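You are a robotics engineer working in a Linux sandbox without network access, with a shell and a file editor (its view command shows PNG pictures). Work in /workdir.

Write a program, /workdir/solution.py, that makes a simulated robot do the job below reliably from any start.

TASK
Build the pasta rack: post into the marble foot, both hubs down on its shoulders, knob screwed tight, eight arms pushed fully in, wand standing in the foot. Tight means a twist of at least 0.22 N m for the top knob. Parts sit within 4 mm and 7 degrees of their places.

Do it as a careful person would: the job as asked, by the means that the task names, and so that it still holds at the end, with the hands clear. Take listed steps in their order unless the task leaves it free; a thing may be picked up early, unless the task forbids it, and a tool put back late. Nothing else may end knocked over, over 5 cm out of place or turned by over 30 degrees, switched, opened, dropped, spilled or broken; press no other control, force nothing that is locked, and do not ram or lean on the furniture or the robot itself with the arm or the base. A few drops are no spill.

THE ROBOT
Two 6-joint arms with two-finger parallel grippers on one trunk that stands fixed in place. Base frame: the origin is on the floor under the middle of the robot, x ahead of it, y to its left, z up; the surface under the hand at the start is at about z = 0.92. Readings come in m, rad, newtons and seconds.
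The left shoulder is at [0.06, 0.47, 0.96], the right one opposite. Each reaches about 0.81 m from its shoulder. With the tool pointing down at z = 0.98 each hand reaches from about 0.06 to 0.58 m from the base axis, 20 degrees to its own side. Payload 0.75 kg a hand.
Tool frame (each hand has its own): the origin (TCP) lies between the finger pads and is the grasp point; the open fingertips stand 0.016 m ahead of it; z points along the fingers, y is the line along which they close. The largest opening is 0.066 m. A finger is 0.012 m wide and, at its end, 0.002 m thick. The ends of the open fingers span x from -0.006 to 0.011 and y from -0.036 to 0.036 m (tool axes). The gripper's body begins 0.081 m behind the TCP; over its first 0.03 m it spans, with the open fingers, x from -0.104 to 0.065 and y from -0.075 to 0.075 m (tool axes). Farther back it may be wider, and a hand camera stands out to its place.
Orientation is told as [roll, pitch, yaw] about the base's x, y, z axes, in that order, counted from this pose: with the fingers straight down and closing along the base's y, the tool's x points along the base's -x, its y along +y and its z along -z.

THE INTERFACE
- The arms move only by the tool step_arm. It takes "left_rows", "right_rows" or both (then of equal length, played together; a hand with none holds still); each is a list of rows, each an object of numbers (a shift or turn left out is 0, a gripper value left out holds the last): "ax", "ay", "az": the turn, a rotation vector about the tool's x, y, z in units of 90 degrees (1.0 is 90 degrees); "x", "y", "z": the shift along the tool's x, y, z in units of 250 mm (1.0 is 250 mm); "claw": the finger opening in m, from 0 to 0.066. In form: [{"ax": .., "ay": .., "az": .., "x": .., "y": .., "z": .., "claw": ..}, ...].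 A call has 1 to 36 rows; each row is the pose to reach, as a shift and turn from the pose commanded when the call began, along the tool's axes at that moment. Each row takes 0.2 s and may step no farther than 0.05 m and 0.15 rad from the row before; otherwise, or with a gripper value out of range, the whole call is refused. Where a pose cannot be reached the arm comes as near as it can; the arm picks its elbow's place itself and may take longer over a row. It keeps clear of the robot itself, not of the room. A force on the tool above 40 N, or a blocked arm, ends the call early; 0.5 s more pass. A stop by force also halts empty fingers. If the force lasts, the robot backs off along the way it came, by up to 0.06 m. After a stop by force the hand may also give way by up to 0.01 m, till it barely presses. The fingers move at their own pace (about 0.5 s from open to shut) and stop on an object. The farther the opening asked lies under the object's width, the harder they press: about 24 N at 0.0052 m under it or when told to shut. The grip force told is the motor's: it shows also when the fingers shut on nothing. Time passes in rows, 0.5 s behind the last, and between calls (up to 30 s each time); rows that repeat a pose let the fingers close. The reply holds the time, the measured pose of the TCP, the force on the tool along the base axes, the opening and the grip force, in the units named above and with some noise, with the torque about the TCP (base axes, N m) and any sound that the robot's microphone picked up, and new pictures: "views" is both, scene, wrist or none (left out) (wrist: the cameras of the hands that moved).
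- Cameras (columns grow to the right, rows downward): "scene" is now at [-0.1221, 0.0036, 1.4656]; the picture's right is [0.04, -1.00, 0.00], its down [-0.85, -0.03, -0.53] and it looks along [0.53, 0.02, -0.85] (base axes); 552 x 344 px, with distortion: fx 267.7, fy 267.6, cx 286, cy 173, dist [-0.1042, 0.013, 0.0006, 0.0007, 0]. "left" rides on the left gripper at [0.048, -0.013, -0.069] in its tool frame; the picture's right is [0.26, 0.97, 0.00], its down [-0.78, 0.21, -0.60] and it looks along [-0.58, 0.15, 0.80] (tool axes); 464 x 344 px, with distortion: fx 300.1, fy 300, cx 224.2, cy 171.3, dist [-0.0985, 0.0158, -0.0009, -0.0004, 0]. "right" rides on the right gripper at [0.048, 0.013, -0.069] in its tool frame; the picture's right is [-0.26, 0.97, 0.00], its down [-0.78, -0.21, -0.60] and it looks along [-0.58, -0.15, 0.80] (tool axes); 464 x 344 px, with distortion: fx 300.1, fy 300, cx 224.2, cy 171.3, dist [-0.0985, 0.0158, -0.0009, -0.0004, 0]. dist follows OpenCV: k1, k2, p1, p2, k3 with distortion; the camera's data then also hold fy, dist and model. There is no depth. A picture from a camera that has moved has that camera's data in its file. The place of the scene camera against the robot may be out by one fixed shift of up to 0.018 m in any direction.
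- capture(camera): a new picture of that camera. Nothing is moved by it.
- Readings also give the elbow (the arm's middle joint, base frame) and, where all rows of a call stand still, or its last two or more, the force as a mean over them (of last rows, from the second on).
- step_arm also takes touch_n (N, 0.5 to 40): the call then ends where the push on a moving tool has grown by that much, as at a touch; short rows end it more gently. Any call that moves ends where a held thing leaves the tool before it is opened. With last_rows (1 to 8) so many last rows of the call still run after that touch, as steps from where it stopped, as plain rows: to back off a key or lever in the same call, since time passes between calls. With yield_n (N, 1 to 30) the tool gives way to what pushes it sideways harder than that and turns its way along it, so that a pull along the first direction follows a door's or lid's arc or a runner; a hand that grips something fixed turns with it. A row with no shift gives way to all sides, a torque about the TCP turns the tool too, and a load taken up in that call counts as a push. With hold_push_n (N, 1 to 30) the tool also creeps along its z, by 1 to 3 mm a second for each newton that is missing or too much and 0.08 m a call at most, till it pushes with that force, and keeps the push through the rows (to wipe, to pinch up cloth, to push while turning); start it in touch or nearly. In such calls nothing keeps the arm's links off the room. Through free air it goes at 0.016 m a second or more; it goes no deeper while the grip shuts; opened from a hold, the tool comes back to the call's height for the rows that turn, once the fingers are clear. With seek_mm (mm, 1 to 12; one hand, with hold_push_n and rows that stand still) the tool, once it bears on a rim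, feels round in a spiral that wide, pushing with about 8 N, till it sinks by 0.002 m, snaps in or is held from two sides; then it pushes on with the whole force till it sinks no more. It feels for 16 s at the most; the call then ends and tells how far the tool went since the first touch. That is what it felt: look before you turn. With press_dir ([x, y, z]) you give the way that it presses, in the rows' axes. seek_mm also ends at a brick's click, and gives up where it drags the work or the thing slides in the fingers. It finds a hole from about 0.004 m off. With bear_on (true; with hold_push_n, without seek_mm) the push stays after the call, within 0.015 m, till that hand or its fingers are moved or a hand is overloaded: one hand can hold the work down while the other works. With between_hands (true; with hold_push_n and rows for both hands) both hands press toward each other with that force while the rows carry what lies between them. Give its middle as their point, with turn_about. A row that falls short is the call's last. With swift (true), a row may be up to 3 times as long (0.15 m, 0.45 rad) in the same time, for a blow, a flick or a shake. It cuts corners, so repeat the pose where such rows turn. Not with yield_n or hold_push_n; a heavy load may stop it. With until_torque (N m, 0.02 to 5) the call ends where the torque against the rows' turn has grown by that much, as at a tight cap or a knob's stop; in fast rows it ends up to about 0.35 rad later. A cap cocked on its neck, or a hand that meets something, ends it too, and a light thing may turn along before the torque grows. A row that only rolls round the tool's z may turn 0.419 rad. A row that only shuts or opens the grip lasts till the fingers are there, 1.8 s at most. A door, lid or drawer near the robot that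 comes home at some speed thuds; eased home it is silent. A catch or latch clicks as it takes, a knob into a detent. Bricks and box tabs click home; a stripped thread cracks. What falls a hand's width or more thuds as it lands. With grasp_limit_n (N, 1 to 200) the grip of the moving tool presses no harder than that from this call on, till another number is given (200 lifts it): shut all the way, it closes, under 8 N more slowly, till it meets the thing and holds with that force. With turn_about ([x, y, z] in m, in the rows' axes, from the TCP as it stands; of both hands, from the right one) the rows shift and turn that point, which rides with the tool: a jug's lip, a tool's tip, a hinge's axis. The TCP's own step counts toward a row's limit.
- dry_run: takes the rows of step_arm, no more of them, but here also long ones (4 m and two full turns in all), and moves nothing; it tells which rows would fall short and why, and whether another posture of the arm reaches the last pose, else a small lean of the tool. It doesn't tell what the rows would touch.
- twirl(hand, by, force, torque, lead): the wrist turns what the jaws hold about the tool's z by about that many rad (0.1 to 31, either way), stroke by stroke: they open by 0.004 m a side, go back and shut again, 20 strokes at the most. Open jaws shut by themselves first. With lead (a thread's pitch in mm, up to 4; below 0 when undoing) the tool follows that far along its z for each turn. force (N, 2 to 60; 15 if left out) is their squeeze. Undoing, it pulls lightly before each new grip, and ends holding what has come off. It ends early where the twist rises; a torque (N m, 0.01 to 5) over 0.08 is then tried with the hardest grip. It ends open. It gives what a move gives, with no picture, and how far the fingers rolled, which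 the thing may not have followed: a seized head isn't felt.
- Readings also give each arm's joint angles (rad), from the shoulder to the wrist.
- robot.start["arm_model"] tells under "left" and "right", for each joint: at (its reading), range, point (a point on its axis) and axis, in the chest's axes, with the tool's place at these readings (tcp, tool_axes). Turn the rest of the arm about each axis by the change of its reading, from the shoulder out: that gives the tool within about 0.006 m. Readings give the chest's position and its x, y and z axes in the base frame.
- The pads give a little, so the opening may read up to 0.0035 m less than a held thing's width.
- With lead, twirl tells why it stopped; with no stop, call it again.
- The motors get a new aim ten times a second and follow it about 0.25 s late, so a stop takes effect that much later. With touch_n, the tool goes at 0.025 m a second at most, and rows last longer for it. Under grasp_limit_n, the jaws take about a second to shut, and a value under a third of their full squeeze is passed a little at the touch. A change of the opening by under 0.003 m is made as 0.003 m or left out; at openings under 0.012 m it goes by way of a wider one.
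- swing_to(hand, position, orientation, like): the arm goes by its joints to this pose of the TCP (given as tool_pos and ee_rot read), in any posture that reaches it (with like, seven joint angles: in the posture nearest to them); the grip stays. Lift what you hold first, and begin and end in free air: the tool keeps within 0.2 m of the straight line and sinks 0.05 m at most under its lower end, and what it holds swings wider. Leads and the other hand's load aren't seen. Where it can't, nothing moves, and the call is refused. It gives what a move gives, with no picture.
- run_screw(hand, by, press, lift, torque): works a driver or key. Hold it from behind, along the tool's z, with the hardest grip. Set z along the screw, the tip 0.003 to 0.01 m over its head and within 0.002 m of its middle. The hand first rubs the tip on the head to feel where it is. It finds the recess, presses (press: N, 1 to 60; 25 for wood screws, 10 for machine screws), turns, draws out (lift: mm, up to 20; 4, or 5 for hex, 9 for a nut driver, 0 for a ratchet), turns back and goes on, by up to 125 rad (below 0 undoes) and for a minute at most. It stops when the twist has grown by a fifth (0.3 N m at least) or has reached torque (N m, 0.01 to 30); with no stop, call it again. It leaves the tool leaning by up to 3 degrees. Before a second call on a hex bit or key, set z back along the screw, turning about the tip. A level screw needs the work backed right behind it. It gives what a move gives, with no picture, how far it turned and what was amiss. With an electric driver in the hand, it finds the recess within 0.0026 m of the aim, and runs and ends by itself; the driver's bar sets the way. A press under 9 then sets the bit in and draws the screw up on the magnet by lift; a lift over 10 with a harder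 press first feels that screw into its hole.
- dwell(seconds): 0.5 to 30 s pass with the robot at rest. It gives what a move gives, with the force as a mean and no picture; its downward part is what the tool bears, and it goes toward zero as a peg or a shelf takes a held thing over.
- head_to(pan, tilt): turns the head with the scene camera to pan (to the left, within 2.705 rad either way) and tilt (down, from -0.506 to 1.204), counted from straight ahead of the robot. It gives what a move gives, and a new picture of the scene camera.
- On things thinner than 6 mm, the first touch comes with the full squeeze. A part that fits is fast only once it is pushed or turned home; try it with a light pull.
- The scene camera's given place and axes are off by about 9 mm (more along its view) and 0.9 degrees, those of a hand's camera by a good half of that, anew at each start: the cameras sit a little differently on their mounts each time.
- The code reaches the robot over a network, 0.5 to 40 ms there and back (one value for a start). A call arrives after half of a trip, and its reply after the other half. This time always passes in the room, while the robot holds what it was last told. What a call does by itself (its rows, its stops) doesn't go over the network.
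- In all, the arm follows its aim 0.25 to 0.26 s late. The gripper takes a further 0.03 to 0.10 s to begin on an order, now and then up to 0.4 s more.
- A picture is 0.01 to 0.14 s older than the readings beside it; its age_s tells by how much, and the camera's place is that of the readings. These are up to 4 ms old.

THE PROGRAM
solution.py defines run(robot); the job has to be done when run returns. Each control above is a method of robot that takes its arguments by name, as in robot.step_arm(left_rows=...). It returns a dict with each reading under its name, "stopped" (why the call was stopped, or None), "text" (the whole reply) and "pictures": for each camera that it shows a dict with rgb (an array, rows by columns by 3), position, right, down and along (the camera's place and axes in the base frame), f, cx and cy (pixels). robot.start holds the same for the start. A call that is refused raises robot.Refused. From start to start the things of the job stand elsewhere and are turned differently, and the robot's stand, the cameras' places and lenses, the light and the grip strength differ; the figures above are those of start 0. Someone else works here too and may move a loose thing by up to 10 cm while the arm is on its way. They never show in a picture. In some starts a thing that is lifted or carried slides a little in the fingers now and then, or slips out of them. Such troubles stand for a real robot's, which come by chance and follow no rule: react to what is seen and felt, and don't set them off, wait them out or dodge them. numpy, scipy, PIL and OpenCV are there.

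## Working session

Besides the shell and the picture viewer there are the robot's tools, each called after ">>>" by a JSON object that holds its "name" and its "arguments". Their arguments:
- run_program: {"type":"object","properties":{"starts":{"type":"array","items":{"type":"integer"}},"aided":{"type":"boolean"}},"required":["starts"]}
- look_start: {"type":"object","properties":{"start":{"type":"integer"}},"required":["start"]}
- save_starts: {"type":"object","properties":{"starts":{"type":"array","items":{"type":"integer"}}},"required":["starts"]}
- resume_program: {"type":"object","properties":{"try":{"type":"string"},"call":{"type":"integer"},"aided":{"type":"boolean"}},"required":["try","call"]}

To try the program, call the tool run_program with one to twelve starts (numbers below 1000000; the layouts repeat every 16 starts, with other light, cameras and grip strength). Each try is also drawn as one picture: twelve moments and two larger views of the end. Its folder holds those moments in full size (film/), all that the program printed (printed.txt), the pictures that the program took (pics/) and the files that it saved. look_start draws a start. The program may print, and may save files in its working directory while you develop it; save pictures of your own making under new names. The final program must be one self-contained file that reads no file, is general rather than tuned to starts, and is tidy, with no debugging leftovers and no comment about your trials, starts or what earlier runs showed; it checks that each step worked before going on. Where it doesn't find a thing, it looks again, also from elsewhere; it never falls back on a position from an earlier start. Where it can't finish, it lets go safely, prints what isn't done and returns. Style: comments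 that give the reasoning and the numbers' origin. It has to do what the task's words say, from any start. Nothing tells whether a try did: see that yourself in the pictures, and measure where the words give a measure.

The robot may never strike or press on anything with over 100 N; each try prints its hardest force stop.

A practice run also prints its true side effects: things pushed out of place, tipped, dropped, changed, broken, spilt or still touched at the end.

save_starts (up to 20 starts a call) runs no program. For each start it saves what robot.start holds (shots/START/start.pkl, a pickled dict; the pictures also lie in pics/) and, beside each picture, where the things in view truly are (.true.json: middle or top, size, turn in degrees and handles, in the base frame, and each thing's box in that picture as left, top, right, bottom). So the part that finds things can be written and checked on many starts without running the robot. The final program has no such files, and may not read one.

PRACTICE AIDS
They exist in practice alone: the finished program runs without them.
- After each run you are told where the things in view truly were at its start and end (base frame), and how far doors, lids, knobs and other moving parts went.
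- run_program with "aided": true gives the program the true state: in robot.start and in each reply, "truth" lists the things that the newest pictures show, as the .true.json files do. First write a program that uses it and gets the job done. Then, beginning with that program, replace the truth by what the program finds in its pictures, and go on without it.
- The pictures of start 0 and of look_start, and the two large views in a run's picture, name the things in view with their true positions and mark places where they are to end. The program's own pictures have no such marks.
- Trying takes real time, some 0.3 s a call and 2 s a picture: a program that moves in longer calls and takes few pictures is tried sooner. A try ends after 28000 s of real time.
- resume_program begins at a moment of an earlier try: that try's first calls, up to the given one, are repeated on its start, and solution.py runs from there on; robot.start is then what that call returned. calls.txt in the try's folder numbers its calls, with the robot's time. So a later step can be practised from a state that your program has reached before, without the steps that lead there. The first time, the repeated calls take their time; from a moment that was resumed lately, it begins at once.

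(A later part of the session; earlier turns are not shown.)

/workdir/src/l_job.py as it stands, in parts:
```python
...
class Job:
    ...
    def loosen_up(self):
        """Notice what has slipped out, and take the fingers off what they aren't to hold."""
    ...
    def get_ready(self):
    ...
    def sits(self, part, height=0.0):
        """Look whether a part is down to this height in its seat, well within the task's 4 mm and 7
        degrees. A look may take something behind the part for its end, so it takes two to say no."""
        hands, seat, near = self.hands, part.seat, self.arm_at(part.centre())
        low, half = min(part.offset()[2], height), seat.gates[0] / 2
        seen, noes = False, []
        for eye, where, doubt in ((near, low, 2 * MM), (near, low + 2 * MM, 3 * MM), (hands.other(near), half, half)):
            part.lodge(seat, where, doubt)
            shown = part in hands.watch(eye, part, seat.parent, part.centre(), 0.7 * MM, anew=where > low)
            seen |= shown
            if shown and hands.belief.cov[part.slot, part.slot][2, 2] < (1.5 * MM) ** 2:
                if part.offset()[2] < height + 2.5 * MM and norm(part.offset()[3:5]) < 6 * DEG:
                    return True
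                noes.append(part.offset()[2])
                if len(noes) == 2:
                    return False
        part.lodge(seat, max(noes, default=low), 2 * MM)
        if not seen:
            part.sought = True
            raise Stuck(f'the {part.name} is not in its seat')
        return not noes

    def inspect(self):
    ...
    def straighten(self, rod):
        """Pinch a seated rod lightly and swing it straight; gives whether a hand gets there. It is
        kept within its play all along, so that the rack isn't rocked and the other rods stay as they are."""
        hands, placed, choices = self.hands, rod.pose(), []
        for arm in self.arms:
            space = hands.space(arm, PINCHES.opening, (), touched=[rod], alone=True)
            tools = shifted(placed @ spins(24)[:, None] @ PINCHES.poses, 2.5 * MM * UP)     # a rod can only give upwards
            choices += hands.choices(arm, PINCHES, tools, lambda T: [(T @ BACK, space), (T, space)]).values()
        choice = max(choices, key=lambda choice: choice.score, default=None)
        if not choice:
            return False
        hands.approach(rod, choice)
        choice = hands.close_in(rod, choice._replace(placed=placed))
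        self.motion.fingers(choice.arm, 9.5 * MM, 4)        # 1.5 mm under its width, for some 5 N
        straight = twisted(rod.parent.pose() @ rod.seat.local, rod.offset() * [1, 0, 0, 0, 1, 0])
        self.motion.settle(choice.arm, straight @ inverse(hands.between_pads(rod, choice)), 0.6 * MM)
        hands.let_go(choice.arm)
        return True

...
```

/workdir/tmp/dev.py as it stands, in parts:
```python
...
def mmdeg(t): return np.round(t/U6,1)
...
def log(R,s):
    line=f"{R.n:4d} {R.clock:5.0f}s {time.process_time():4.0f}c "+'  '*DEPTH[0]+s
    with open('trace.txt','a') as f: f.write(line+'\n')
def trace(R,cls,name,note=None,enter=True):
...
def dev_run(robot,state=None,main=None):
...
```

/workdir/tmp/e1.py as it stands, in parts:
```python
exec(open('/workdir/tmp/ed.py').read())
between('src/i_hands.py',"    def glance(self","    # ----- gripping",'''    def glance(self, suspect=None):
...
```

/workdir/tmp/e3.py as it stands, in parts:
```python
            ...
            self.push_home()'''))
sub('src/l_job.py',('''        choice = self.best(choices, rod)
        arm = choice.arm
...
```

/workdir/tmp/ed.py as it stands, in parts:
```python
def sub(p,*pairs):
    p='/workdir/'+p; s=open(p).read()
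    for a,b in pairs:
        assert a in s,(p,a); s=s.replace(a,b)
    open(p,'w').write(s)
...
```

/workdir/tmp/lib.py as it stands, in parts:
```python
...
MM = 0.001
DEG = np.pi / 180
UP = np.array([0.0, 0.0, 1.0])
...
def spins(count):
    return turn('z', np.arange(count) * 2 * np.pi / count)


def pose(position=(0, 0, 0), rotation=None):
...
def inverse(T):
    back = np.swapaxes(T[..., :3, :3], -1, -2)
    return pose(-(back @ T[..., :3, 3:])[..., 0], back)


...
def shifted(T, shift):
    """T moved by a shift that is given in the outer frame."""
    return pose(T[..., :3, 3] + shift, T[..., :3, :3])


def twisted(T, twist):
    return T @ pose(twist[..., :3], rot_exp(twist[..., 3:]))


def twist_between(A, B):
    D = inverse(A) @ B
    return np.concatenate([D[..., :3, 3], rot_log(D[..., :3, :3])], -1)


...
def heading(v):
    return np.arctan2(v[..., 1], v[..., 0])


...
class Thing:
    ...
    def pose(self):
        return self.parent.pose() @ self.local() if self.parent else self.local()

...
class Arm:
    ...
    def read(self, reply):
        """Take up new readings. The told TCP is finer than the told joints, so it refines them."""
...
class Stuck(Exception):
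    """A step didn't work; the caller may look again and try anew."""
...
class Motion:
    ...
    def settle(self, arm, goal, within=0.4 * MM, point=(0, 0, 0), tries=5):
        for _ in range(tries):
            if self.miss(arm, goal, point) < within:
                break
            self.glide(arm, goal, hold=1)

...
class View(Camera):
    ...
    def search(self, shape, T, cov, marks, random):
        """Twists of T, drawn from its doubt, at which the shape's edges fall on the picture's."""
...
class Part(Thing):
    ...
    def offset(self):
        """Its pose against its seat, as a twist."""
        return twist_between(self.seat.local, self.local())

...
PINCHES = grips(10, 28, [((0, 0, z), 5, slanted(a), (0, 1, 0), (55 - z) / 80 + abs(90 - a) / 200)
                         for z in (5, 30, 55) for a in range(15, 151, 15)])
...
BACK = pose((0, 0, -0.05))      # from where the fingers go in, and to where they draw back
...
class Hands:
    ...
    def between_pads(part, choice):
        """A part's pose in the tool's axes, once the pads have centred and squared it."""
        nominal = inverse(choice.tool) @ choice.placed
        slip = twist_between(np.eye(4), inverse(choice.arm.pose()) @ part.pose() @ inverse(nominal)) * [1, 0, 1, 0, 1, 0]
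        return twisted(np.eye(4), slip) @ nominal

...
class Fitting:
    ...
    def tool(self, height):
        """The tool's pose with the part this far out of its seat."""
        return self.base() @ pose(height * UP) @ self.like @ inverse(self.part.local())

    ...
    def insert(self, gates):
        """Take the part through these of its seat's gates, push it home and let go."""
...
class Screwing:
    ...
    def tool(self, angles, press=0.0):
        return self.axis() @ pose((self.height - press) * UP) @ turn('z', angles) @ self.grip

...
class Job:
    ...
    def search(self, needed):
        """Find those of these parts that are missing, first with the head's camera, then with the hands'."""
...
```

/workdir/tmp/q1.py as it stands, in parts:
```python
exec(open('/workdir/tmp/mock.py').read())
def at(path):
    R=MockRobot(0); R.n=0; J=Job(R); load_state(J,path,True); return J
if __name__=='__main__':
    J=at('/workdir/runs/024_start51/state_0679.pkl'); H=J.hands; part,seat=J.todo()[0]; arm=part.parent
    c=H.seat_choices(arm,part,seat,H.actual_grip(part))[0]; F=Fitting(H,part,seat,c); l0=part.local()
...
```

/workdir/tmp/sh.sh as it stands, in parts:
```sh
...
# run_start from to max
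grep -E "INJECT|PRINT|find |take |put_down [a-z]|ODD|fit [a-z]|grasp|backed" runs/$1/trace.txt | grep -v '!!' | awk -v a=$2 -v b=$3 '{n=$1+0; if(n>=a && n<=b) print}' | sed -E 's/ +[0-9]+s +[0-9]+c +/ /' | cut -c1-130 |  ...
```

```bash
cd /workdir; cat tmp/q1.py | head -30; cat > tmp/q5.py <<'E'
import sys,glob,re; sys.path.insert(0,'/workdir/tmp')
src=open('/workdir/tmp/q1.py').read()
exec(src[:src.index('\nif __name__')] if '\nif __name__' in src else src)
for s in (54,58,64,65,66,67,68,69,71,72,73):
    tr=open(f'/workdir/runs/026_start{s}/trace.txt').read(); n=int(re.search(r'(\d+) +\d+s +\d+c inspect',tr)[1])
    J=at(f'/workdir/runs/026_start{s}/state_{n:04d}.pkl'); hands=J.hands; out=[]
    for rod in sorted(J.kit.rods,key=lambda r:heading(r.pose()[:3,2])):
        placed,choices=rod.pose(),[]
        for arm in J.arms:
            space = hands.space(arm, PINCHES.opening, (), touched=[rod], alone=True)
            tools = shifted(placed @ spins(24)[:, None] @ PINCHES.poses, 2.5 * MM * UP)
            choices += hands.choices(arm, PINCHES, tools, lambda T: [(T @ BACK, space), (T, space)]).values()
        c=max(choices,key=lambda c:c.score,default=None)
        out.append(f"{heading(placed[:3,2])/DEG:.0f}:"+(f"{c.arm.name[0]}{c.score:.1f} z{(5,30,55)[c.grip//20]} a{15+15*(c.grip%20//2)} v{abs(c.tool[2,1]):.1f}" if c else '-'))
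    print(s,' | '.join(out))
E
python3 tmp/q5.py
```

```text
exec(open('/workdir/tmp/mock.py').read())
def at(path):
    R=MockRobot(0); R.n=0; J=Job(R); load_state(J,path,True); return J
if __name__=='__main__':
    J=at('/workdir/runs/024_start51/state_0679.pkl'); H=J.hands; part,seat=J.todo()[0]; arm=part.parent
    c=H.seat_choices(arm,part,seat,H.actual_grip(part))[0]; F=Fitting(H,part,seat,c); l0=part.local()
    for a in(0,12,-12):
        part.clasp(arm,turn('y',a*DEG)@l0); q=arm.solve_near(F.tool(0),c.q)
        print(a,H.space(arm,arm.opening,(),without=[part],alone=True).gaps(q)/MM, mmdeg(F.error()))
54 -141:l2.8 z55 a90 v0.9 | -95:r2.7 z55 a90 v0.9 | -49:r2.8 z55 a90 v0.9 | -8:r1.8 z5 a90 v0.9 | 39:l2.8 z55 a90 v0.9 | 84:l2.9 z55 a90 v0.9 | 133:l2.7 z55 a60 v1.0 | 174:r2.8 z55 a90 v0.9
58 -177:l2.8 z55 a90 v0.9 | -134:l2.7 z55 a90 v1.0 | -88:r2.8 z55 a75 v0.9 | -42:r2.8 z55 a90 v0.9 | 2:l2.2 z55 a105 v0.9 | 46:l2.8 z55 a90 v0.9 | 92:l2.9 z55 a90 v0.9 | 137:r2.8 z55 a90 v0.9
64 -163:r2.9 z55 a90 v0.9 | -122:r2.7 z55 a60 v1.0 | -74:r2.8 z55 a90 v0.9 | -28:r2.9 z55 a90 v0.9 | 16:l2.9 z55 a90 v0.9 | 59:l2.8 z55 a90 v0.9 | 106:l2.6 z55 a45 v0.3 | 151:l2.8 z55 a75 v0.9
65 -159:r2.9 z55 a90 v0.9 | -113:r2.7 z55 a60 v0.5 | -67:r2.8 z55 a90 v0.9 | -22:r2.3 z30 a105 v0.9 | 19:l2.4 z55 a90 v1.0 | 66:l2.9 z55 a90 v0.9 | 111:l2.7 z55 a60 v0.3 | 160:l2.9 z55 a90 v0.9
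66 -143:r2.7 z55 a60 v0.3 | -98:r2.7 z55 a60 v1.0 | -53:r2.9 z55 a90 v0.9 | -5:l2.2 z30 a105 v0.9 | 35:l2.8 z55 a75 v1.0 | 85:l2.8 z55 a90 v0.9 | 128:r2.8 z55 a90 v0.9 | 172:l2.8 z55 a75 v0.9
67 -175:r2.8 z55 a75 v0.9 | -131:l2.7 z55 a105 v0.9 | -85:r2.8 z55 a90 v0.9 | -41:r2.8 z55 a75 v0.9 | 5:l2.3 z55 a90 v1.0 | 49:l2.9 z55 a90 v0.9 | 96:l2.8 z55 a60 v0.0 | 139:l2.8 z55 a75 v0.9
68 -170:l2.8 z55 a105 v0.9 | -126:r2.7 z55 a60 v0.7 | -82:r2.9 z55 a90 v0.9 | -37:r2.8 z55 a90 v0.9 | 7:l2.7 z55 a75 v1.0 | 54:l2.8 z55 a90 v0.9 | 96:l2.7 z55 a60 v0.0 | 142:r2.9 z55 a90 v0.9
69 -155:r2.7 z55 a90 v0.9 | -111:r2.8 z55 a75 v0.9 | -65:r2.7 z55 a105 v0.9 | -22:r2.7 z55 a105 v0.9 | 24:l2.9 z55 a90 v0.9 | 69:l2.8 z55 a90 v0.9 | 115:l2.7 z55 a60 v0.3 | 159:l2.9 z55 a90 v0.9
71 -168:l2.8 z55 a90 v0.9 | -125:r2.7 z55 a45 v1.0 | -79:r2.8 z55 a90 v0.9 | -34:r2.8 z55 a90 v0.9 | 11:l2.7 z55 a75 v1.0 | 54:l2.8 z55 a60 v0.9 | 100:l2.7 z55 a45 v0.3 | 146:l2.9 z55 a75 v0.9
72 -157:l2.9 z55 a90 v0.9 | -116:r2.7 z55 a45 v0.5 | -69:r2.7 z55 a75 v0.9 | -23:r2.7 z55 a105 v0.9 | 20:l2.8 z55 a90 v0.9 | 67:l2.8 z55 a90 v0.9 | 111:l2.7 z55 a60 v1.0 | 155:r2.8 z55 a90 v0.9
73 -158:r2.7 z55 a90 v0.9 | -115:r2.8 z55 a75 v0.9 | -68:r2.7 z55 a90 v0.9 | -22:r2.6 z55 a105 v0.9 | 23:l2.9 z55 a90 v0.9 | 67:l2.8 z55 a90 v0.7 | 114:l2.8 z55 a60 v0.5 | 158:l2.9 z55 a90 v0.9
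```

```bash
cd /workdir; python3 - <<'E'
exec(open('tmp/ed.py').read())
sub('src/l_job.py',('''        hands, placed, choices = self.hands, rod.pose(), []
        for arm in self.arms:
''','''        hands, placed, choices = self.hands, rod.pose(), []
        lift = 2.5 * MM * UP        # it hangs at the lower end of its play
        for arm in self.arms:
'''),('''PINCHES.poses, 2.5 * MM * UP)     # a rod can only give upwards
''','''PINCHES.poses, lift)
'''),('''        straight = twisted(rod.parent.pose() @ rod.seat.local, rod.offset() * [1, 0, 0, 0, 1, 0])
        self.motion.settle(choice.arm, straight @ inverse(hands.between_pads(rod, choice)), 0.6 * MM)
''','''        pinched = hands.between_pads(rod, choice._replace(placed=shifted(choice.placed, lift)))
        straight = twisted(rod.parent.pose() @ rod.seat.local, rod.offset() * [1, 0, 0, 0, 1, 0])
        self.motion.settle(choice.arm, shifted(straight, lift) @ inverse(pinched), 0.6 * MM)
'''))
E
python3 build.py r1
```

```text
(no output)
```

>>> {"name": "resume_program", "arguments": {"try": "026_start71", "call": 1222, "aided": true}}

```text
start 71: the program ran to its end; ended at 3452 s after 622 calls; force stops 0; side effects: none; picture: runs/027_start71/film.png
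truly, at the start (base frame, m): marble foot middle [0.366, -0.008, 0.937], turned 102.0 degrees; rack post middle [0.296, 0.309, 0.933], turned 88.0 degrees; pale hub middle [0.387, 0.203, 0.935], turned -54.0 degrees; dark hub middle [0.491, 0.185, 0.935], turned -177.0 degrees; rack arm middle [0.386, -0.183, 0.941], turned -10.0 degrees; rack arm middle [0.381, -0.216, 0.941], turned -10.0 degrees; rack arm middle [0.375, -0.248, 0.941], turned -10.0 degrees; rack arm middle [0.37, -0.281, 0.941], turned -10.0 degrees; rack arm middle [0.364, -0.313, 0.941], turned -10.0 degrees; rack arm middle [0.359, -0.346, 0.941], turned -10.0 degrees; rack arm middle [0.353, -0.379, 0.941], turned -10.0 degrees; rack arm middle [0.348, -0.411, 0.941], turned -10.0 degrees; red wand middle [0.335, -0.442, 0.941], turned -100.0 degrees; top knob middle [0.494, 0.308, 0.939], turned -173.0 degrees; notched rest middle [0.364, -0.315, 0.93], turned -100.0 degrees; water jug middle [0.62, -0.32, 1.0], turned -90.0 degrees
truly, at the end (base frame, m): marble foot middle [0.366, -0.008, 0.937], turned 102.0 degrees; rack post middle [0.366, -0.008, 1.091], turned 102.0 degrees; pale hub middle [0.366, -0.007, 1.162], turned -169.0 degrees; dark hub middle [0.365, -0.008, 1.227], turned 56.0 degrees; rack arm middle [0.414, 0.06, 1.224], turned -126.0 degrees; rack arm middle [0.447, 0.008, 1.159], turned -169.0 degrees; rack arm middle [0.351, 0.075, 1.159], turned -80.0 degrees; rack arm middle [0.435, -0.054, 1.225], turned 147.0 degrees; rack arm middle [0.295, 0.039, 1.223], turned -34.0 degrees; rack arm middle [0.382, -0.088, 1.159], turned 101.0 degrees; rack arm middle [0.285, -0.024, 1.159], turned -168.0 degrees; rack arm middle [0.319, -0.076, 1.223], turned 56.0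 degrees; red wand middle [0.406, 0.053, 1.008], turned 1.0 degrees; top knob middle [0.366, -0.008, 1.261], turned 75.0 degrees; notched rest middle [0.364, -0.314, 0.93], turned -100.0 degrees; tumbler middle [0.58, -0.46, 0.968], turned 176.0 degrees
truly, parts that move: peninsula top drawer slides from 0 (shut) to 395 (open) mm: 0 at the start, 0 to 0 on the way, 0 at the end; kitchen scale tare button slides from 0 (shut) to 2 (open) mm: -0 at the start, -0 to -0 on the way, -0 at the end
Setback: the right arm was stopped: stopped in row 2 (right hand): the held thing left the tool; the commanded
Setback: the left arm was stopped: stopped in row 4 (left hand): the held thing left the tool; the commanded p
Setback: the right arm was stopped: stopped in row 2 (right hand): the held thing left the tool; the commanded
Setback: the left arm was stopped: stopped in row 4 (left hand): the held thing left the tool; the commanded p
Setback: the rod 4 is not in its seat.
Setback: the left arm was stopped: stopped in row 4 (left hand): the held thing left the tool; the commanded p
Setback: the left arm was stopped: stopped in row 4 (left hand): the held thing left the tool; the commanded p
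Setback: the left arm was stopped: stopped in row 2 (left hand): the held thing left the tool; the commanded p
Setback: the left arm was stopped: stopped in row 4 (left hand): the held thing left the tool; the commanded p
Setback: the left arm was stopped: stopped in row 4 (left hand): the held thing left the tool; the commanded p
calls 1844 pictures 207 sim 3452s cpu 188s wall 3742s
```

```bash
cd /workdir; grep -E "sits|straighten|close_in|PRINT|let_go|REPLY" runs/027_start71/trace.txt | sed -E 's/ +[0-9]+s +[0-9]+c / /' | cut -c1-175 | head -90
```

```text
1229   sits rod 7 -> True [ 3.3  2.   0.2 -2.2  3.3 -0. ]
1229   straighten rod 7
1252     close_in rod 7 <left w10 g50 s2.8> -> <left w10 g50 s2.8> in rod: at [ 0. -4. 55.] along [-0.5  0.9  0. ] closing z 0.9 off [ 3.6  2.  -0.  -2.3  3.6  0. ]
1257     let_go w9.7 f0.1
1263   sits rod 8 -> True [ 3.9 -2.4  0.8  1.6  3.6 -0. ]
1263   straighten rod 8
1270     close_in rod 8 <right w10 g44 s2.7> -> <right w10 g44 s2.7> in rod: at [-3.  3. 57.] along [ 0.  -0.7 -0.7] closing z -1.0 off [ 3.9 -2.6  1.   1.6  3.6  0. ]
1272     REPLY clock: 2184.3 | left_tool_pos: [0.2493, 0.0229, 1.1333] | left_ee_rot: [2.096, -0.026, -2.9] | left_wrist_force: [0.3, -0.2, -0.1] | left_moment: [-0.16, 0.03, 
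1272   straighten !! the right arm was stopped: stopped in row 2 (right hand): the held thing left the tool; the commanded pose is now the measured one
1272 PRINT Setback: the right arm was stopped: stopped in row 2 (right hand): the held thing left the tool; the commanded pose is now the measured one.
1282   sits rod 7 -> True [ 3.2 -0.2  0.9  0.1  3.4  0. ]
1286   sits rod 8 -> True [ 2.7 -0.1  2.4  0.1  3.   0. ]
1290   sits rod 6 -> True [ 2.7 -0.1  0.9  0.3  2.9 -0. ]
1294   sits rod 4 -> True [ 2.8  1.2  0.6 -1.3  2.9 -0. ]
1300   sits rod 2 -> True [ 3.2 -0.8  0.9  0.6  3.2 -0. ]
1304   sits rod 1 -> True [ 2.3 -3.1  2.5  3.   2.7 -0. ]
1304   straighten rod 1
1312     close_in rod 1 <left w10 g48 s3.1> -> <left w10 g48 s3.1> in rod: at [-5.  4. 57.] along [ 0.5 -0.8 -0.3] closing z -0.9 off [ 2.4 -3.1  1.9  3.   2.7  0. ]
1313     REPLY clock: 2293.4 | left_tool_pos: [0.4552, 0.1131, 1.2347] | left_ee_rot: [-1.113, 0.29, 0.726] | left_wrist_force: [3.1, -1.4, 2.8] | left_mean force: [-5.79, 4.7
1313   straighten !! the left arm was stopped: stopped in row 4 (left hand): the held thing left the tool; the commanded pose is now the measured one
1313 PRINT Setback: the left arm was stopped: stopped in row 4 (left hand): the held thing left the tool; the commanded pose is now the measured one.
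1323   sits rod 7 -> True [ 2.9  0.1  0.5 -0.   3.2  0. ]
1327   sits rod 8 -> True [ 3.2 -0.8  1.   0.8  3.3 -0. ]
1331   sits rod 6 -> True [ 2.8 -0.1  1.1  0.5  3.  -0. ]
1335   sits rod 4 -> True [ 3.   1.9  0.2 -2.   3.2 -0. ]
1335   straighten rod 4
1346     close_in rod 4 <right w10 g47 s3.3> -> <right w10 g47 s3.3> in rod: at [-1. -4. 58.] along [ 0.   0.9 -0.5] closing z -1.0 off [ 3.   1.9  0.3 -2.   3.2 -0. ]
1348     REPLY clock: 2355.2 | left_tool_pos: [0.4159, 0.1523, 1.2615] | left_ee_rot: [-1.136, 0.292, 0.719] | left_wrist_force: [0.1, 0.2, -0.6] | left_moment: [-0.15, -0.09,
1348   straighten !! the right arm was stopped: stopped in row 2 (right hand): the held thing left the tool; the commanded pose is now the measured one
1348 PRINT Setback: the right arm was stopped: stopped in row 2 (right hand): the held thing left the tool; the commanded pose is now the measured one.
1359   sits rod 7 -> True [ 2.9  0.1  0.6 -0.1  3.   0. ]
1363   sits rod 8 -> True [ 3.3 -0.3  0.7  0.6  3.5  0. ]
1367   sits rod 6 -> True [ 3.2 -0.   0.8  0.2  3.1 -0. ]
1399   sits rod 4 -> True [0. 0. 0. 0. 0. 0.]
1403   sits rod 2 -> True [ 3.7 -0.8  1.6  0.6  3.4 -0. ]
1407   sits rod 1 -> True [ 3.3 -2.6  1.2  2.8  3.3 -0. ]
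1407   straighten rod 1
1423     close_in rod 1 <left w10 g42 s3.3> -> <left w10 g42 s3.3> in rod: at [ 0.  1. 59.] along [-0.4 -0.3 -0.9] closing z -0.5 off [ 3.3 -2.7  1.3  2.7  3.3 -0. ]
1424     REPLY clock: 2520.8 | left_tool_pos: [0.4601, 0.1248, 1.2334] | left_ee_rot: [-2.389, -0.74, 0.274] | left_wrist_force: [2.2, -1.1, 0.9] | left_mean force: [3.03, -1.
1424   straighten !! the left arm was stopped: stopped in row 4 (left hand): the held thing left the tool; the commanded pose is now the measured one
1424 PRINT Setback: the left arm was stopped: stopped in row 4 (left hand): the held thing left the tool; the commanded pose is now the measured one.
1435   sits rod 7 -> True [ 3.1 -0.1  0.7 -0.2  3.2  0. ]
1439   sits rod 8 -> True [ 3.5 -0.5  0.7  0.6  3.4  0. ]
1443   sits rod 6 -> True [ 3.   0.1  0.7  0.3  3.3 -0. ]
1475   sits !! the rod 4 is not in its seat
1475 PRINT Setback: the rod 4 is not in its seat.
1501       close_in rod 4 <right w10 g24 s2.1> -> <right w10 g24 s2.1> 
1540   let_go w9.7 f24.9
1547   sits rod 4 -> True [ 2.   0.1  2.2 -0.2  2.1 -0. ]
1555   sits rod 7 -> True [ 3.1  0.5  0.4 -0.5  3.1  0. ]
1559   sits rod 8 -> True [ 3.3 -0.4  0.8  0.4  3.3  0. ]
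1563   sits rod 6 -> True [ 2.6  0.7  0.8 -0.3  2.5  0. ]
1567   sits rod 4 -> True [ 1.8 -0.3  2.1  0.3  1.9 -0. ]
1571   sits rod 2 -> True [ 3.4 -0.2  1.4  0.4  3.5 -0. ]
1576   sits rod 1 -> True [ 3.3 -2.8  0.9  2.9  3.5 -0. ]
1576   straighten rod 1
1589     close_in rod 1 <left w10 g24 s3.7> -> <left w10 g24 s3.7> in rod: at [-2.  3. 34.] along [ 0.5 -0.5 -0.7] closing z -0.7 off [ 3.3 -2.8  1.2  3.   3.3 -0. ]
1590     REPLY clock: 2885.9 | left_tool_pos: [0.4308, 0.0978, 1.2366] | left_ee_rot: [-0.979, 0.649, 0.34] | left_wrist_force: [-3.0, 1.0, -3.7] | left_mean force: [-5.77, 3.
1590   straighten !! the left arm was stopped: stopped in row 4 (left hand): the held thing left the tool; the commanded pose is now the measured one
1590 PRINT Setback: the left arm was stopped: stopped in row 4 (left hand): the held thing left the tool; the commanded pose is now the measured one.
1600   sits rod 7 -> True [ 3.1  0.5  0.4 -0.4  3.2 -0. ]
1604   sits rod 8 -> True [ 2.5 -1.3  1.1  1.3  2.7  0. ]
1608   sits rod 6 -> True [ 3.   0.2  1.   0.1  3.2 -0. ]
1614   sits rod 4 -> True [ 1.6 -0.5  1.8  0.5  1.8  0. ]
1622   sits rod 2 -> True [ 4.3 -0.4  1.2  0.   3.9  0. ]
1626   sits rod 1 -> True [ 3.1 -2.5  1.2  2.7  3.3 -0. ]
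1630   sits rod 3 -> True [ 3.6 -3.1  0.4  3.1  3.5  0. ]
1630   straighten rod 3
1644     close_in rod 3 <left w10 g46 s4.1> -> <left w10 g46 s4.1> in rod: at [-1.  4. 58.] along [-0.4 -0.8 -0.5] closing z -0.9 off [ 3.  -2.8  0.6  2.8  2.9 -0. ]
1645     REPLY clock: 3002.1 | left_tool_pos: [0.3571, 0.15, 1.157] | left_ee_rot: [-2.043, -0.107, 1.299] | left_wrist_force: [-0.5, -0.8, -1.9] | left_mean force: [0.82, -1.
1645   straighten !! the left arm was stopped: stopped in row 4 (left hand): the held thing left the tool; the commanded pose is now the measured one
1645 PRINT Setback: the left arm was stopped: stopped in row 4 (left hand): the held thing left the tool; the commanded pose is now the measured one.
1653   sits rod 7 -> True [ 3.3  0.4  0.3 -0.4  3.2  0. ]
1657   sits rod 8 -> True [ 2.8 -0.5  1.   0.4  2.9  0. ]
1661   sits rod 6 -> True [ 2.9 -0.1  0.5  0.3  3.1 -0. ]
1667   sits rod 4 -> True [ 1.9  0.8  2.  -0.8  2.   0. ]
1673   sits rod 2 -> True [ 3.7 -1.   1.4  0.6  3.4  0. ]
1677   sits rod 1 -> True [ 3.1 -2.3  0.9  2.4  3.3  0. ]
1681   sits rod 3 -> True [ 3.7 -1.3  0.8  1.2  3.7 -0. ]
1685   sits rod 5 -> True [ 3.5  2.3  0.2 -2.2  3.3  0. ]
1685   straighten rod 5
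1699     close_in rod 5 <left w10 g46 s4.0> -> <left w10 g46 s4.0> in rod: at [-8. -1. 57.] along [ 0.8  0.2 -0.5] closing z 0.3 off [ 3.5  2.4  0.1 -2.2  3.3  0. ]
1703     REPLY clock: 3120.2 | left_tool_pos: [0.2461, 0.0772, 1.2303] | left_ee_rot: [0.377, 0.492, 2.782] | left_wrist_force: [0.5, 0.1, 3.4] | left_moment: [0.17, -0.03, 0.
1703   straighten !! the left arm was stopped: stopped in row 2 (left hand): the held thing left the tool; the commanded pose is now the measured one
1703 PRINT Setback: the left arm was stopped: stopped in row 2 (left hand): the held thing left the tool; the commanded pose is now the measured one.
1712   sits rod 7 -> True [ 3.   0.2  0.8 -0.   3.2  0. ]
1716   sits rod 8 -> True [ 3.  -0.4 -2.1  0.5  3.3  0. ]
1720   sits rod 6 -> True [ 2.4 -0.2  0.4  0.4  2.5 -0. ]
1724   sits rod 4 -> True [ 1.8  0.3  2.  -0.3  1.9  0. ]
1731   sits rod 2 -> True [ 3.2 -0.3  0.7  0.4  3.5  0. ]
```

```bash
cd /workdir; awk '$1>=1335 && $1<=1400' runs/027_start71/trace.txt | sed -E 's/ +[0-9]+s +[0-9]+c / /' | grep -v "rod [678]" | cut -c1-185 | head -50; sed -n '1346,1354p' runs/027_start71/calls.txt; python3 - <<'E'
import json
for l in open('/workdir/runs/027_start71/truth.jsonl'):
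    n,ts=json.loads(l)
    if 1335<=n<=1400:
        print(n,[(t[1],t[2],t[3]) for t in ts if t[0]=='rack arm' and (t[1][2]<1.1 or (t[1][0]>0.41 and t[1][1]<-0.03))])
E
```

```text
1335       look right [rod 4 dark hub] 3 -> [rod 4 dark hub] 
1335            fingers:0.91/60/0 rod 4:0.78/30/0 dark hub:0.78/51/4 | rod 4 off [-2 -2  1] | dark hub off [-3 -1  1]
1335     watch right rod 4 dark hub [ 0.43 -0.06  1.23] 0.7m -> [rod 4 dark hub] 1.24
1335   sits rod 4 -> True [ 3.   1.9  0.2 -2.   3.2 -0. ]
1335   straighten rod 4
1339     look right [rod 4] 9 -> [rod 4] 
1339          fingers:0.91/60/0 rod 4:0.91/35/0 | rod 4 off [-3 -2  1]
1346     close_in rod 4 <right w10 g47 s3.3> -> <right w10 g47 s3.3> in rod: at [-1. -4. 58.] along [ 0.   0.9 -0.5] closing z -1.0 off [ 3.   1.9  0.3 -2.   3.2 -0. ]
1348     REPLY clock: 2355.2 | left_tool_pos: [0.4159, 0.1523, 1.2615] | left_ee_rot: [-1.136, 0.292, 0.719] | left_wrist_force: [0.1, 0.2, -0.6] | left_moment: [-0.15, -0.09, 0.05] | l
1348   straighten !! the right arm was stopped: stopped in row 2 (right hand): the held thing left the tool; the commanded pose is now the measured one
1348 inspect !! the right arm was stopped: stopped in row 2 (right hand): the held thing left the tool; the commanded pose is now the measured one
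1348 PRINT Setback: the right arm was stopped: stopped in row 2 (right hand): the held thing left the tool; the commanded pose is now the measured one.
1352 backed off right gap 3
1352 inspect 
1369       look right [rod 4 dark hub] 3 -> [dark hub] 
1369            fingers:0.90/60/0 rod 4:0.40/36/1 rod 4*3:0.43/36/1 dark hub:0.78/48/7 | rod 4 off [48 32 69] | dark hub off [-3 -1  1]
1371       look right [rod 4 dark hub] 9 -> [dark hub] 
1371            fingers:0.84/60/0 rod 4:0.40/31/3 rod 4*3:0.50/36/4 rod 4*9:0.50/31/0 dark hub:0.86/22/4 | rod 4 off [48 32 69] | dark hub off [-3 -1  1]
1373       look right [rod 4 dark hub] 9 -> [dark hub] 
1373            fingers:0.89/60/0 rod 4:0.38/31/9 rod 4*3:0.37/29/3 rod 4*9:0.51/30/6 dark hub:0.75/33/1 dark hub*3:0.79/32/2 dark hub*9:0.79/35/0 | rod 4 off [48 32 69] | dark hub off 
1375       look right [rod 4 dark hub] 9 -> [dark hub] 
1375            fingers:0.81/60/0 rod 4:0.25/24/3 rod 4*3:0.38/30/2 rod 4*9:0.38/8/1 dark hub:0.75/37/1 | rod 4 off [48 32 69] | dark hub off [-3 -1  1]
1377       look right [rod 4 dark hub] 9 -> [dark hub] 
1377            fingers:0.83/60/0 rod 4:0.18/28/1 rod 4*3:0.22/35/1 rod 4*9:0.30/12/9 dark hub:0.82/63/3 | rod 4 off [48 32 69] | dark hub off [-3 -1  1]
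1377     watch right rod 4 dark hub [ 0.43 -0.06  1.23] 0.7m -> [dark hub] 3.73
1379       look right [rod 4 dark hub] 3 -> [dark hub] 
1379            fingers:0.87/60/0 rod 4:0.30/35/1 rod 4*3:0.28/35/0 dark hub:0.75/40/1 dark hub*3:0.75/56/1 K1(dark hub) | rod 4 off [50 30 68] | dark hub off [-3 -2  1]
1381       look right [rod 4 dark hub] 9 -> [dark hub] 
1381            fingers:0.89/60/0 rod 4:0.32/31/0 rod 4*3:0.45/31/4 rod 4*9:0.42/38/2 dark hub:0.78/30/1 | rod 4 off [50 30 68] | dark hub off [-3 -2  1]
1383       look right [rod 4 dark hub] 9 -> [dark hub] 
1383            fingers:0.95/60/0 rod 4:0.18/29/1 rod 4*3:0.26/25/1 rod 4*9:0.35/10/8 dark hub:0.79/58/3 | rod 4 off [50 30 68] | dark hub off [-3 -2  1]
1385       look right [rod 4 dark hub] 9 -> [dark hub] 
1385            fingers:0.92/60/0 rod 4:0.38/34/3 rod 4*3:0.40/34/2 rod 4*9:0.33/14/4 dark hub:0.73/42/0 dark hub*3:0.74/39/0 dark hub*9:0.75/40/0 | rod 4 off [50 30 69] | dark hub off 
1387       look right [rod 4 dark hub] 9 -> [dark hub] 
1387            fingers:0.92/60/0 rod 4:0.24/31/1 rod 4*3:0.28/35/1 rod 4*9:0.36/27/10 dark hub:0.81/55/4 | rod 4 off [50 30 69] | dark hub off [-3 -2  1]
1387     watch right rod 4 dark hub [ 0.43 -0.06  1.23] 0.7m -> [dark hub] 4.62
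1391       look left [rod 4 dark hub] 3 -> [dark hub] 
1391            fingers:0.95/66/1 rod 4:0.40/42/9 rod 4*3:0.39/43/4 dark hub:0.75/62/4 | rod 4 off [56 26 69] | dark hub off [-3 -1  1]
1393       look left [rod 4 dark hub] 9 -> [dark hub] 
1393            fingers:0.91/66/0 rod 4:0.24/43/2 rod 4*3:0.24/33/3 rod 4*9:0.42/18/9 dark hub:0.80/54/2 | rod 4 off [56 26 69] | dark hub off [-3 -1  1]
1395       look left [rod 4 dark hub] 9 -> [dark hub] 
1395            fingers:0.90/66/0 rod 4:0.38/37/1 rod 4*3:0.38/37/0 rod 4*9:0.33/39/0 dark hub:0.76/51/1 | rod 4 off [56 26 69] | dark hub off [-3 -1  1]
1397       look left [rod 4 dark hub] 9 -> [dark hub] 
1397            fingers:0.92/66/0 rod 4:0.33/37/0 rod 4*3:0.33/37/0 rod 4*9:0.38/42/2 dark hub:0.83/51/3 | rod 4 off [56 26 69] | dark hub off [-3 -1  1]
1399       look left [rod 4 dark hub] 9 -> [rod 4 dark hub] 
1399            fingers:0.92/66/0 rod 4:0.40/34/3 rod 4*3:0.43/43/6 rod 4*9:0.65/35/4 K9(rod 4) dark hub:0.41/64/9 dark hub*3:0.65/62/13 dark hub*9:0.65/62/3 K9(dark hub) | rod 4 off [6
1399     watch left rod 4 dark hub [ 0.44 -0.06  1.23] 0.7m -> [rod 4 dark hub] 10.25
1399   sits rod 4 -> True [0. 0. 0. 0. 0. 0.]
1346 2351.6 s step_arm
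1347 2353.1 s step_arm
1348 2355.2 s step_arm
1349 2356.4 s step_arm
1350 2357.1 s swing_to
1351 2358.4 s step_arm
1352 2360.0 s step_arm
1353 2360.9 s step_arm
1354 2365.2 s step_arm
1335 [([0.435, -0.053, 1.224], -32.0, 45)]
1337 [([0.435, -0.053, 1.224], -32.0, 45)]
1339 [([0.435, -0.053, 1.224], -32.0, 45)]
1355 [([0.468, -0.205, 0.925], 123.0, 100)]
1357 [([0.468, -0.205, 0.925], 123.0, 100)]
1359 [([0.468, -0.205, 0.925], 123.0, 100)]
1361 [([0.468, -0.205, 0.925], 123.0, 100)]
1363 [([0.468, -0.205, 0.925], 123.0, 100)]
1365 [([0.468, -0.205, 0.925], 123.0, 100)]
1367 [([0.468, -0.205, 0.925], 123.0, 100)]
1369 [([0.468, -0.205, 0.925], 123.0, 100)]
1371 [([0.468, -0.205, 0.925], 123.0, 100)]
1373 [([0.468, -0.205, 0.925], 123.0, 100)]
1375 [([0.468, -0.205, 0.925], 123.0, 100)]
1377 [([0.468, -0.205, 0.925], 123.0, 100)]
1379 [([0.468, -0.205, 0.925], 123.0, 100)]
1381 [([0.468, -0.205, 0.925], 123.0, 100)]
1383 [([0.468, -0.205, 0.925], 123.0, 100)]
1385 [([0.468, -0.205, 0.925], 123.0, 100)]
1387 [([0.468, -0.205, 0.925], 123.0, 100)]
1391 [([0.468, -0.205, 0.925], 123.0, 100)]
1393 [([0.468, -0.205, 0.925], 123.0, 100)]
1395 [([0.468, -0.205, 0.925], 123.0, 100)]
1397 [([0.468, -0.205, 0.925], 123.0, 100)]
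1399 [([0.468, -0.205, 0.925], 123.0, 100)]
```

```bash
cd /workdir; cat runs/02[456]_*/trace.txt | grep -c " sits .*->"; grep -E " sits .*-> (True|False) \[ ?-?0\. +-?0\. +-?[0-9.]+ +-?0\. +-?0\. +-?0\. *\]" runs/02[3456]_*/trace.txt | sed -E 's/ +[0-9]+s +[0-9]+c / /' | cut -c1-120 | head -20; sed -n '1250,1258p;1269,1273p' runs/027_start71/calls.txt
```

```text
788
1250 2150.6 s step_arm
1251 2151.5 s step_arm
1252 2152.4 s step_arm
1253 2153.9 s step_arm
1254 2155.4 s step_arm
1255 2156.3 s step_arm
1256 2157.2 s step_arm
1257 2158.2 s step_arm
1258 2159.5 s step_arm
1269 2180.0 s step_arm
1270 2181.3 s step_arm
1271 2182.9 s step_arm
1272 2184.3 s step_arm
1273 2185.4 s step_arm
```

```bash
cd /workdir; python3 - <<'E'
exec(open('tmp/ed.py').read())
sub('src/l_job.py',('''9.5 * MM, 4)        # 1.5 mm under its width, for some 5 N''','''7.5 * MM, 4)        # 2.5 mm under its width, for some 11 N'''),
('''        seen, noes = False, []
''','''        noes = []
'''),('''            seen |= shown
''',''),('''        if not seen:
            part.sought = True
            raise Stuck(f'the {part.name} is not in its seat')
        return not noes
''','''        if not noes:
            part.sought = True
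            raise Stuck(f'the {part.name} does not show in its seat')
        return False
'''))
E
cat > tmp/r1.py <<'E'
def run(robot):
    def main(R,J):
        H=J.hands; ol=Hands.let_go; og=Motion.glide; ON=[0]
        def let_go(s,arm):
            log(R,f'let_go w{arm.width*1e3:.1f} f{arm.grip:.1f}'); ON[0]=0; ol(s,arm)
        Hands.let_go=let_go
        oc=Hands.close_in
        def close_in(s,p,c):
            r=oc(s,p,c); ON[0]=1; return r
        Hands.close_in=close_in
        def glide(s,arm,goal,*a,**k):
            if ON[0]: log(R,f'glide {mmdeg(twist_between(arm.pose(),goal))} w{arm.width*1e3:.1f} f{arm.grip:.1f} q{np.round(arm.q,2)}')
            og(s,arm,goal,*a,**k)
        Motion.glide=glide
        J.loosen_up(); J.get_ready()
        rods=sorted(J.kit.rods,key=lambda rod: heading(rod.pose()[:3,2]))
        for rod in rods:
            try:
                J.sits(rod); J.straighten(rod); J.sits(rod)
            except Stuck as e:
                print('Setback',e); ON[0]=0; J.loosen_up()
        for rod in rods: J.sits(rod)
    dev_run(robot,'/workdir/runs/026_start71/state_1222.pkl',main)
E
python3 build.py r1
```

```text
(no output)
```

>>> {"name": "resume_program", "arguments": {"try": "026_start71", "call": 1222, "aided": true}}

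```text
start 71: the program ran to its end; ended at 2617 s after 267 calls; force stops 0; side effects: none; picture: runs/028_start71/film.png
truly, at the start (base frame, m): marble foot middle [0.366, -0.008, 0.937], turned 102.0 degrees; rack post middle [0.296, 0.309, 0.933], turned 88.0 degrees; pale hub middle [0.387, 0.203, 0.935], turned -54.0 degrees; dark hub middle [0.491, 0.185, 0.935], turned -177.0 degrees; rack arm middle [0.386, -0.183, 0.941], turned -10.0 degrees; rack arm middle [0.381, -0.216, 0.941], turned -10.0 degrees; rack arm middle [0.375, -0.248, 0.941], turned -10.0 degrees; rack arm middle [0.37, -0.281, 0.941], turned -10.0 degrees; rack arm middle [0.364, -0.313, 0.941], turned -10.0 degrees; rack arm middle [0.359, -0.346, 0.941], turned -10.0 degrees; rack arm middle [0.353, -0.379, 0.941], turned -10.0 degrees; rack arm middle [0.348, -0.411, 0.941], turned -10.0 degrees; red wand middle [0.335, -0.442, 0.941], turned -100.0 degrees; top knob middle [0.494, 0.308, 0.939], turned -173.0 degrees; notched rest middle [0.364, -0.315, 0.93], turned -100.0 degrees; water jug middle [0.62, -0.32, 1.0], turned -90.0 degrees
truly, at the end (base frame, m): marble foot middle [0.366, -0.008, 0.937], turned 102.0 degrees; rack post middle [0.366, -0.008, 1.091], turned 102.0 degrees; pale hub middle [0.366, -0.008, 1.162], turned -168.0 degrees; dark hub middle [0.366, -0.008, 1.227], turned 56.0 degrees; rack arm middle [0.412, 0.061, 1.223], turned -124.0 degrees; rack arm middle [0.447, 0.008, 1.158], turned -169.0 degrees; rack arm middle [0.349, 0.073, 1.159], turned -79.0 degrees; rack arm middle [0.434, -0.055, 1.224], turned -35.0 degrees; rack arm middle [0.296, 0.037, 1.223], turned -32.0 degrees; rack arm middle [0.384, -0.089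, 1.159], turned 103.0 degrees; rack arm middle [0.285, -0.026, 1.159], turned -166.0 degrees; rack arm middle [0.319, -0.077, 1.224], turned 56.0 degrees; red wand middle [0.406, 0.053, 1.008], turned 1.0 degrees; top knob middle [0.366, -0.008, 1.261], turned 76.0 degrees; notched rest middle [0.364, -0.314, 0.93], turned -100.0 degrees; water jug middle [0.62, -0.32, 1.0], turned -90.0 degrees
truly, parts that move: kitchen scale tare button slides from 0 (shut) to 2 (open) mm: -0 at the start, -0 to -0 on the way, -0 at the end
calls 1489 pictures 71 sim 2617s cpu 61s wall 526s
```

```bash
cd /workdir; grep -E "sits|close_in|PRINT|let_go|REPLY|glide" runs/028_start71/trace.txt | sed -E 's/ +[0-9]+s +[0-9]+c / /; s/<[^>]*> -> //; s/  +/ /g' | cut -c1-140 | head -90
```

```text
1230 sits rod 7 -> True [ 3.5 2.1 0.5 -2.2 3.2 -0. ]
1241 close_in rod 7 <left w10 g50 s2.8> in rod: at [-1. -3. 55.] along [-0.5 0.9 0. ] closing z 0.9 off [ 3.5 2.1 0.4 -2.2 3.2 0. ]
1242 glide [ 0.7 3. -2.5 0. -1.9 -1. ] w7.6 f18.2 q[ 1.16 0.23 2. -0.11 -1.18 -1.42]
1243 glide [ 1.7 1.3 0.6 -0.2 0.1 -0. ] w8.3 f2.7 q[ 1.14 0.22 2.01 -0.16 -1.18 -1.37]
1244 glide [ 0.8 -1.4 -0.9 0.2 0.3 0.1] w8.6 f3.8 q[ 1.14 0.22 2. -0.17 -1.18 -1.37]
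1245 glide [-1.7 0.4 0.9 -0.1 -0. 0. ] w8.3 f2.7 q[ 1.13 0.22 2.01 -0.17 -1.18 -1.37]
1246 glide [-1.6 0.5 0.8 -0.1 0. 0. ] w8.3 f3.3 q[ 1.13 0.22 2.01 -0.17 -1.18 -1.37]
1247 let_go w8.3 f3.2
1253 sits rod 7 -> True [ 3.2 0.8 1.3 -1.1 3.3 -0. ]
1257 sits rod 8 -> True [ 3.5 -1.9 0.4 1.9 3.6 -0. ]
1264 close_in rod 8 <right w10 g44 s2.7> in rod: at [-5. -1. 58.] along [ 0.6 0.4 -0.7] closing z 0.5 off [ 3.5 -2. 0.5 1.9 3.6 0. ]
1265 glide [ 0.6 3.2 0.3 1.1 1. -1. ] w10.1 f14.0 q[ 1.31 -0.23 1.56 2.45 -1.17 0.24]
1266 glide [ 0.8 1.3 -0.5 0.1 -0. 0.1] w9.7 f14.2 q[ 1.29 -0.24 1.57 2.47 -1.14 0.19]
1267 glide [ 1. 0.3 -0.5 -0.3 0.4 0.2] w9.7 f14.2 q[ 1.28 -0.24 1.56 2.49 -1.15 0.18]
1268 glide [ 1.3 0.8 -0.6 0.2 -0.1 0.2] w9.7 f14.2 q[ 1.29 -0.24 1.57 2.47 -1.14 0.19]
1269 glide [ 1.3 0.8 -0.6 0.1 -0. 0.2] w9.7 f12.8 q[ 1.29 -0.24 1.57 2.48 -1.14 0.19]
1270 let_go w9.7 f13.7
1277 sits rod 8 -> True [ 3.2 -0.4 2.2 0.6 3.2 0. ]
1284 sits rod 6 -> True [ 3.5 0.7 1.5 -0. 3.3 0. ]
1291 close_in rod 6 <right w10 g49 s2.8> in rod: at [-3. -5. 56.] along [-0. 1. -0.3] closing z -1.0 off [3.5 0.7 1.4 0. 3.3 0. ]
1292 glide [-1.6 0.5 -0.3 0.1 -0. 0. ] w9.0 f15.0 q[ 1.01 -0.2 2.14 1.03 -0.69 -2.42]
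1293 glide [-1. -0.3 -0.5 0. -0.4 -0.3] w9.0 f14.8 q[ 1.01 -0.19 2.14 1.04 -0.7 -2.42]
1294 glide [ 0.2 -1.9 0.5 0. -0. -0. ] w8.3 f13.8 q[ 1.01 -0.19 2.15 1.03 -0.7 -2.41]
1295 glide [ 0. -0.7 -0. 0.1 -0.1 0.6] w8.3 f13.7 q[ 1.01 -0.19 2.14 1.04 -0.69 -2.43]
1296 glide [-0.3 -0.9 -0. 0.2 -0.2 0.1] w8.3 f14.0 q[ 1.01 -0.19 2.14 1.04 -0.69 -2.43]
1297 let_go w8.3 f13.4
1306 sits rod 6 -> True [ 2.9 -0.1 0.5 0.2 2.9 -0. ]
1312 sits rod 4 -> True [ 3.3 1.5 0.5 -1.8 3.3 0. ]
1326 close_in rod 4 <right w10 g51 s2.9> in rod: at [-4. -4. 56.] along [0.5 0.9 0. ] closing z -0.9 off [ 3.1 1.6 0.5 -1.8 3.2 -0. ]
1327 glide [-0.9 0.5 -4.2 0.4 1.6 0.9] w9.7 f14.0 q[ 0.61 0.19 1.1 0.49 0.88 -2.02]
1328 glide [-0.7 -2.1 -1.2 0.3 0.5 -0.2] w9.7 f13.6 q[ 0.62 0.17 1.13 0.47 0.86 -1.99]
1329 glide [ 0.5 1.8 0.6 -0.2 -0.2 0.2] w7.9 f9.0 q[ 0.63 0.17 1.13 0.45 0.85 -1.98]
1330 glide [ 0.4 -1.6 0.9 0.3 -0.1 -0. ] w7.9 f8.9 q[ 0.63 0.16 1.14 0.45 0.85 -1.98]
1331 glide [-0.4 0.3 0.5 -0.2 -0.1 0.5] w7.9 f9.6 q[ 0.62 0.17 1.14 0.45 0.85 -1.99]
1332 let_go w7.9 f8.8
1339 sits rod 4 -> True [ 2.9 -1.2 1.2 1.1 3.1 0. ]
1345 sits rod 2 -> True [ 3.4 -0.3 0.6 0.3 3.3 0. ]
1354 close_in rod 2 <left w10 g49 s2.6> in rod: at [-2. 4. 56.] along [-0.2 -0.9 -0.3] closing z 1.0 off [ 3.4 -0.5 0.7 0.4 3.3 0. ]
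1355 glide [-0.9 -0.3 -0. 0.1 0.4 -0.1] w7.9 f17.3 q[ 0.48 0.64 1.12 -1.13 -1.19 -0.28]
1356 glide [-0.1 3.7 -0. 0. 0. 0.8] w7.9 f17.6 q[ 0.49 0.64 1.14 -1.13 -1.19 -0.28]
1357 glide [-0.5 1.5 0.4 -0. -0.1 -0.1] w7.9 f17.7 q[ 0.49 0.64 1.14 -1.13 -1.19 -0.29]
1358 let_go w7.9 f16.4
1365 sits rod 2 -> True [ 3.1 0.2 0.4 -0.3 3.1 0. ]
1369 sits rod 1 -> True [ 2.8 -2.8 0.7 2.8 3.1 0. ]
1377 close_in rod 1 <left w10 g46 s2.8> in rod: at [-5. 2. 57.] along [ 0.6 -0.6 -0.5] closing z -0.7 off [ 2.8 -2.8 0.5 2.9 3.1 0. ]
1378 glide [ 3.7 4.4 -4.4 1.3 -2. -1.5] w10.1 f12.6 q[ 0.5 0.23 0.98 -2.4 -1.24 -1.81]
1379 glide [ 0.8 -0.5 -0.9 0.3 -0.2 -0.3] w10.1 f12.4 q[ 0.51 0.18 1.05 -2.42 -1.19 -1.79]
1380 glide [ 0.1 -0.9 -0.5 0.3 0.3 0.2] w10.1 f12.4 q[ 0.51 0.18 1.05 -2.44 -1.19 -1.77]
1381 glide [ 0.6 -0.2 0.5 0.1 0.1 0. ] w10.1 f12.6 q[ 0.51 0.18 1.05 -2.43 -1.19 -1.78]
1382 glide [-0.7 -0.8 -1. 0. -0.1 0.4] w10.1 f12.0 q[ 0.51 0.18 1.06 -2.43 -1.18 -1.77]
1383 let_go w10.1 f12.5
1390 sits rod 1 -> True [ 2.8 -0.3 0.7 0.3 3. -0. ]
1394 sits rod 3 -> True [ 3. -2.3 1.5 2.6 2.9 0. ]
1404 close_in rod 3 <left w10 g48 s2.7> in rod: at [-2. 5. 55.] along [ 0. -1. -0.3] closing z -1.0 off [ 2.9 -2.2 1.3 2.6 2.8 0. ]
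1405 glide [ 3. -0.9 -4. 0.1 -2.6 -0.2] w10.1 f14.2 q[ 1.31 -0.03 1.96 1.49 -1.25 0.5 ]
1406 glide [-0.2 -0.6 -0.4 0. 0.1 -0.2] w9.7 f13.8 q[ 1.33 0. 1.92 1.52 -1.31 0.48]
1407 glide [ 1.7 -0.8 -0.1 0.3 0.2 0. ] w9.7 f14.4 q[ 1.33 -0. 1.93 1.53 -1.31 0.48]
1408 glide [-0.4 0.5 0.1 -0.1 0.2 -0.1] w10.1 f14.3 q[ 1.33 0. 1.92 1.52 -1.31 0.48]
1409 let_go w10.1 f14.6
1416 sits rod 3 -> True [ 3.6 -0.1 0.6 0.2 3.3 0. ]
1420 sits rod 5 -> True [ 3.2 2.1 1.2 -2.1 3.3 -0. ]
1437 close_in rod 5 <right w10 g50 s2.8> in rod: at [-5. 4. 54.] along [ 0.5 -0.9 0. ] closing z -0.9 off [ 3.1 2.1 1. -2.1 3.3 0. ]
1438 glide [ 1. -2.1 2.3 -0.2 1.8 0.8] w10.1 f13.3 q[ 1.34 0.15 1.16 -0.38 0.83 -1.17]
1439 glide [-1. -1. -1.4 0.2 0.1 0.2] w10.1 f13.9 q[ 1.35 0.18 1.13 -0.41 0.86 -1.14]
1440 glide [-0. 0.3 0. 0.1 0.1 -0.5] w10.1 f13.7 q[ 1.35 0.17 1.12 -0.42 0.86 -1.12]
1441 glide [ 1. 0. 0.5 0.1 0.1 -0.2] w10.1 f13.7 q[ 1.36 0.17 1.12 -0.42 0.86 -1.13]
1442 glide [-2.7 0.3 -0.3 0.1 -0.3 0.2] w10.1 f13.8 q[ 1.35 0.17 1.12 -0.42 0.86 -1.13]
1443 let_go w10.1 f13.4
1449 sits rod 5 -> True [ 3.6 0.7 1. -1. 3.6 0. ]
1454 sits rod 7 -> True [ 3. 1.6 0.9 -1.7 3.2 0. ]
1458 sits rod 8 -> True [ 2.7 -0.7 1.1 0.8 2.9 0. ]
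1462 sits rod 6 -> True [ 3.1 0.6 0.5 -0.7 3.3 0. ]
1468 sits rod 4 -> True [ 3.1 -0.9 0.6 1. 3.3 0. ]
1474 sits rod 2 -> True [ 3. -0.7 0.5 0.5 3.1 0. ]
1479 sits rod 1 -> True [ 3.1 -0.8 0.6 0.6 3.2 0. ]
1483 sits rod 3 -> True [ 3. -0.4 0.1 0.6 3.2 0. ]
1489 sits rod 5 -> True [ 3.2 1.6 0.9 -1.7 3.4 -0. ]
1489 PRINT calls 1489 pictures 71 sim 2617s cpu 61s wall 526s
```

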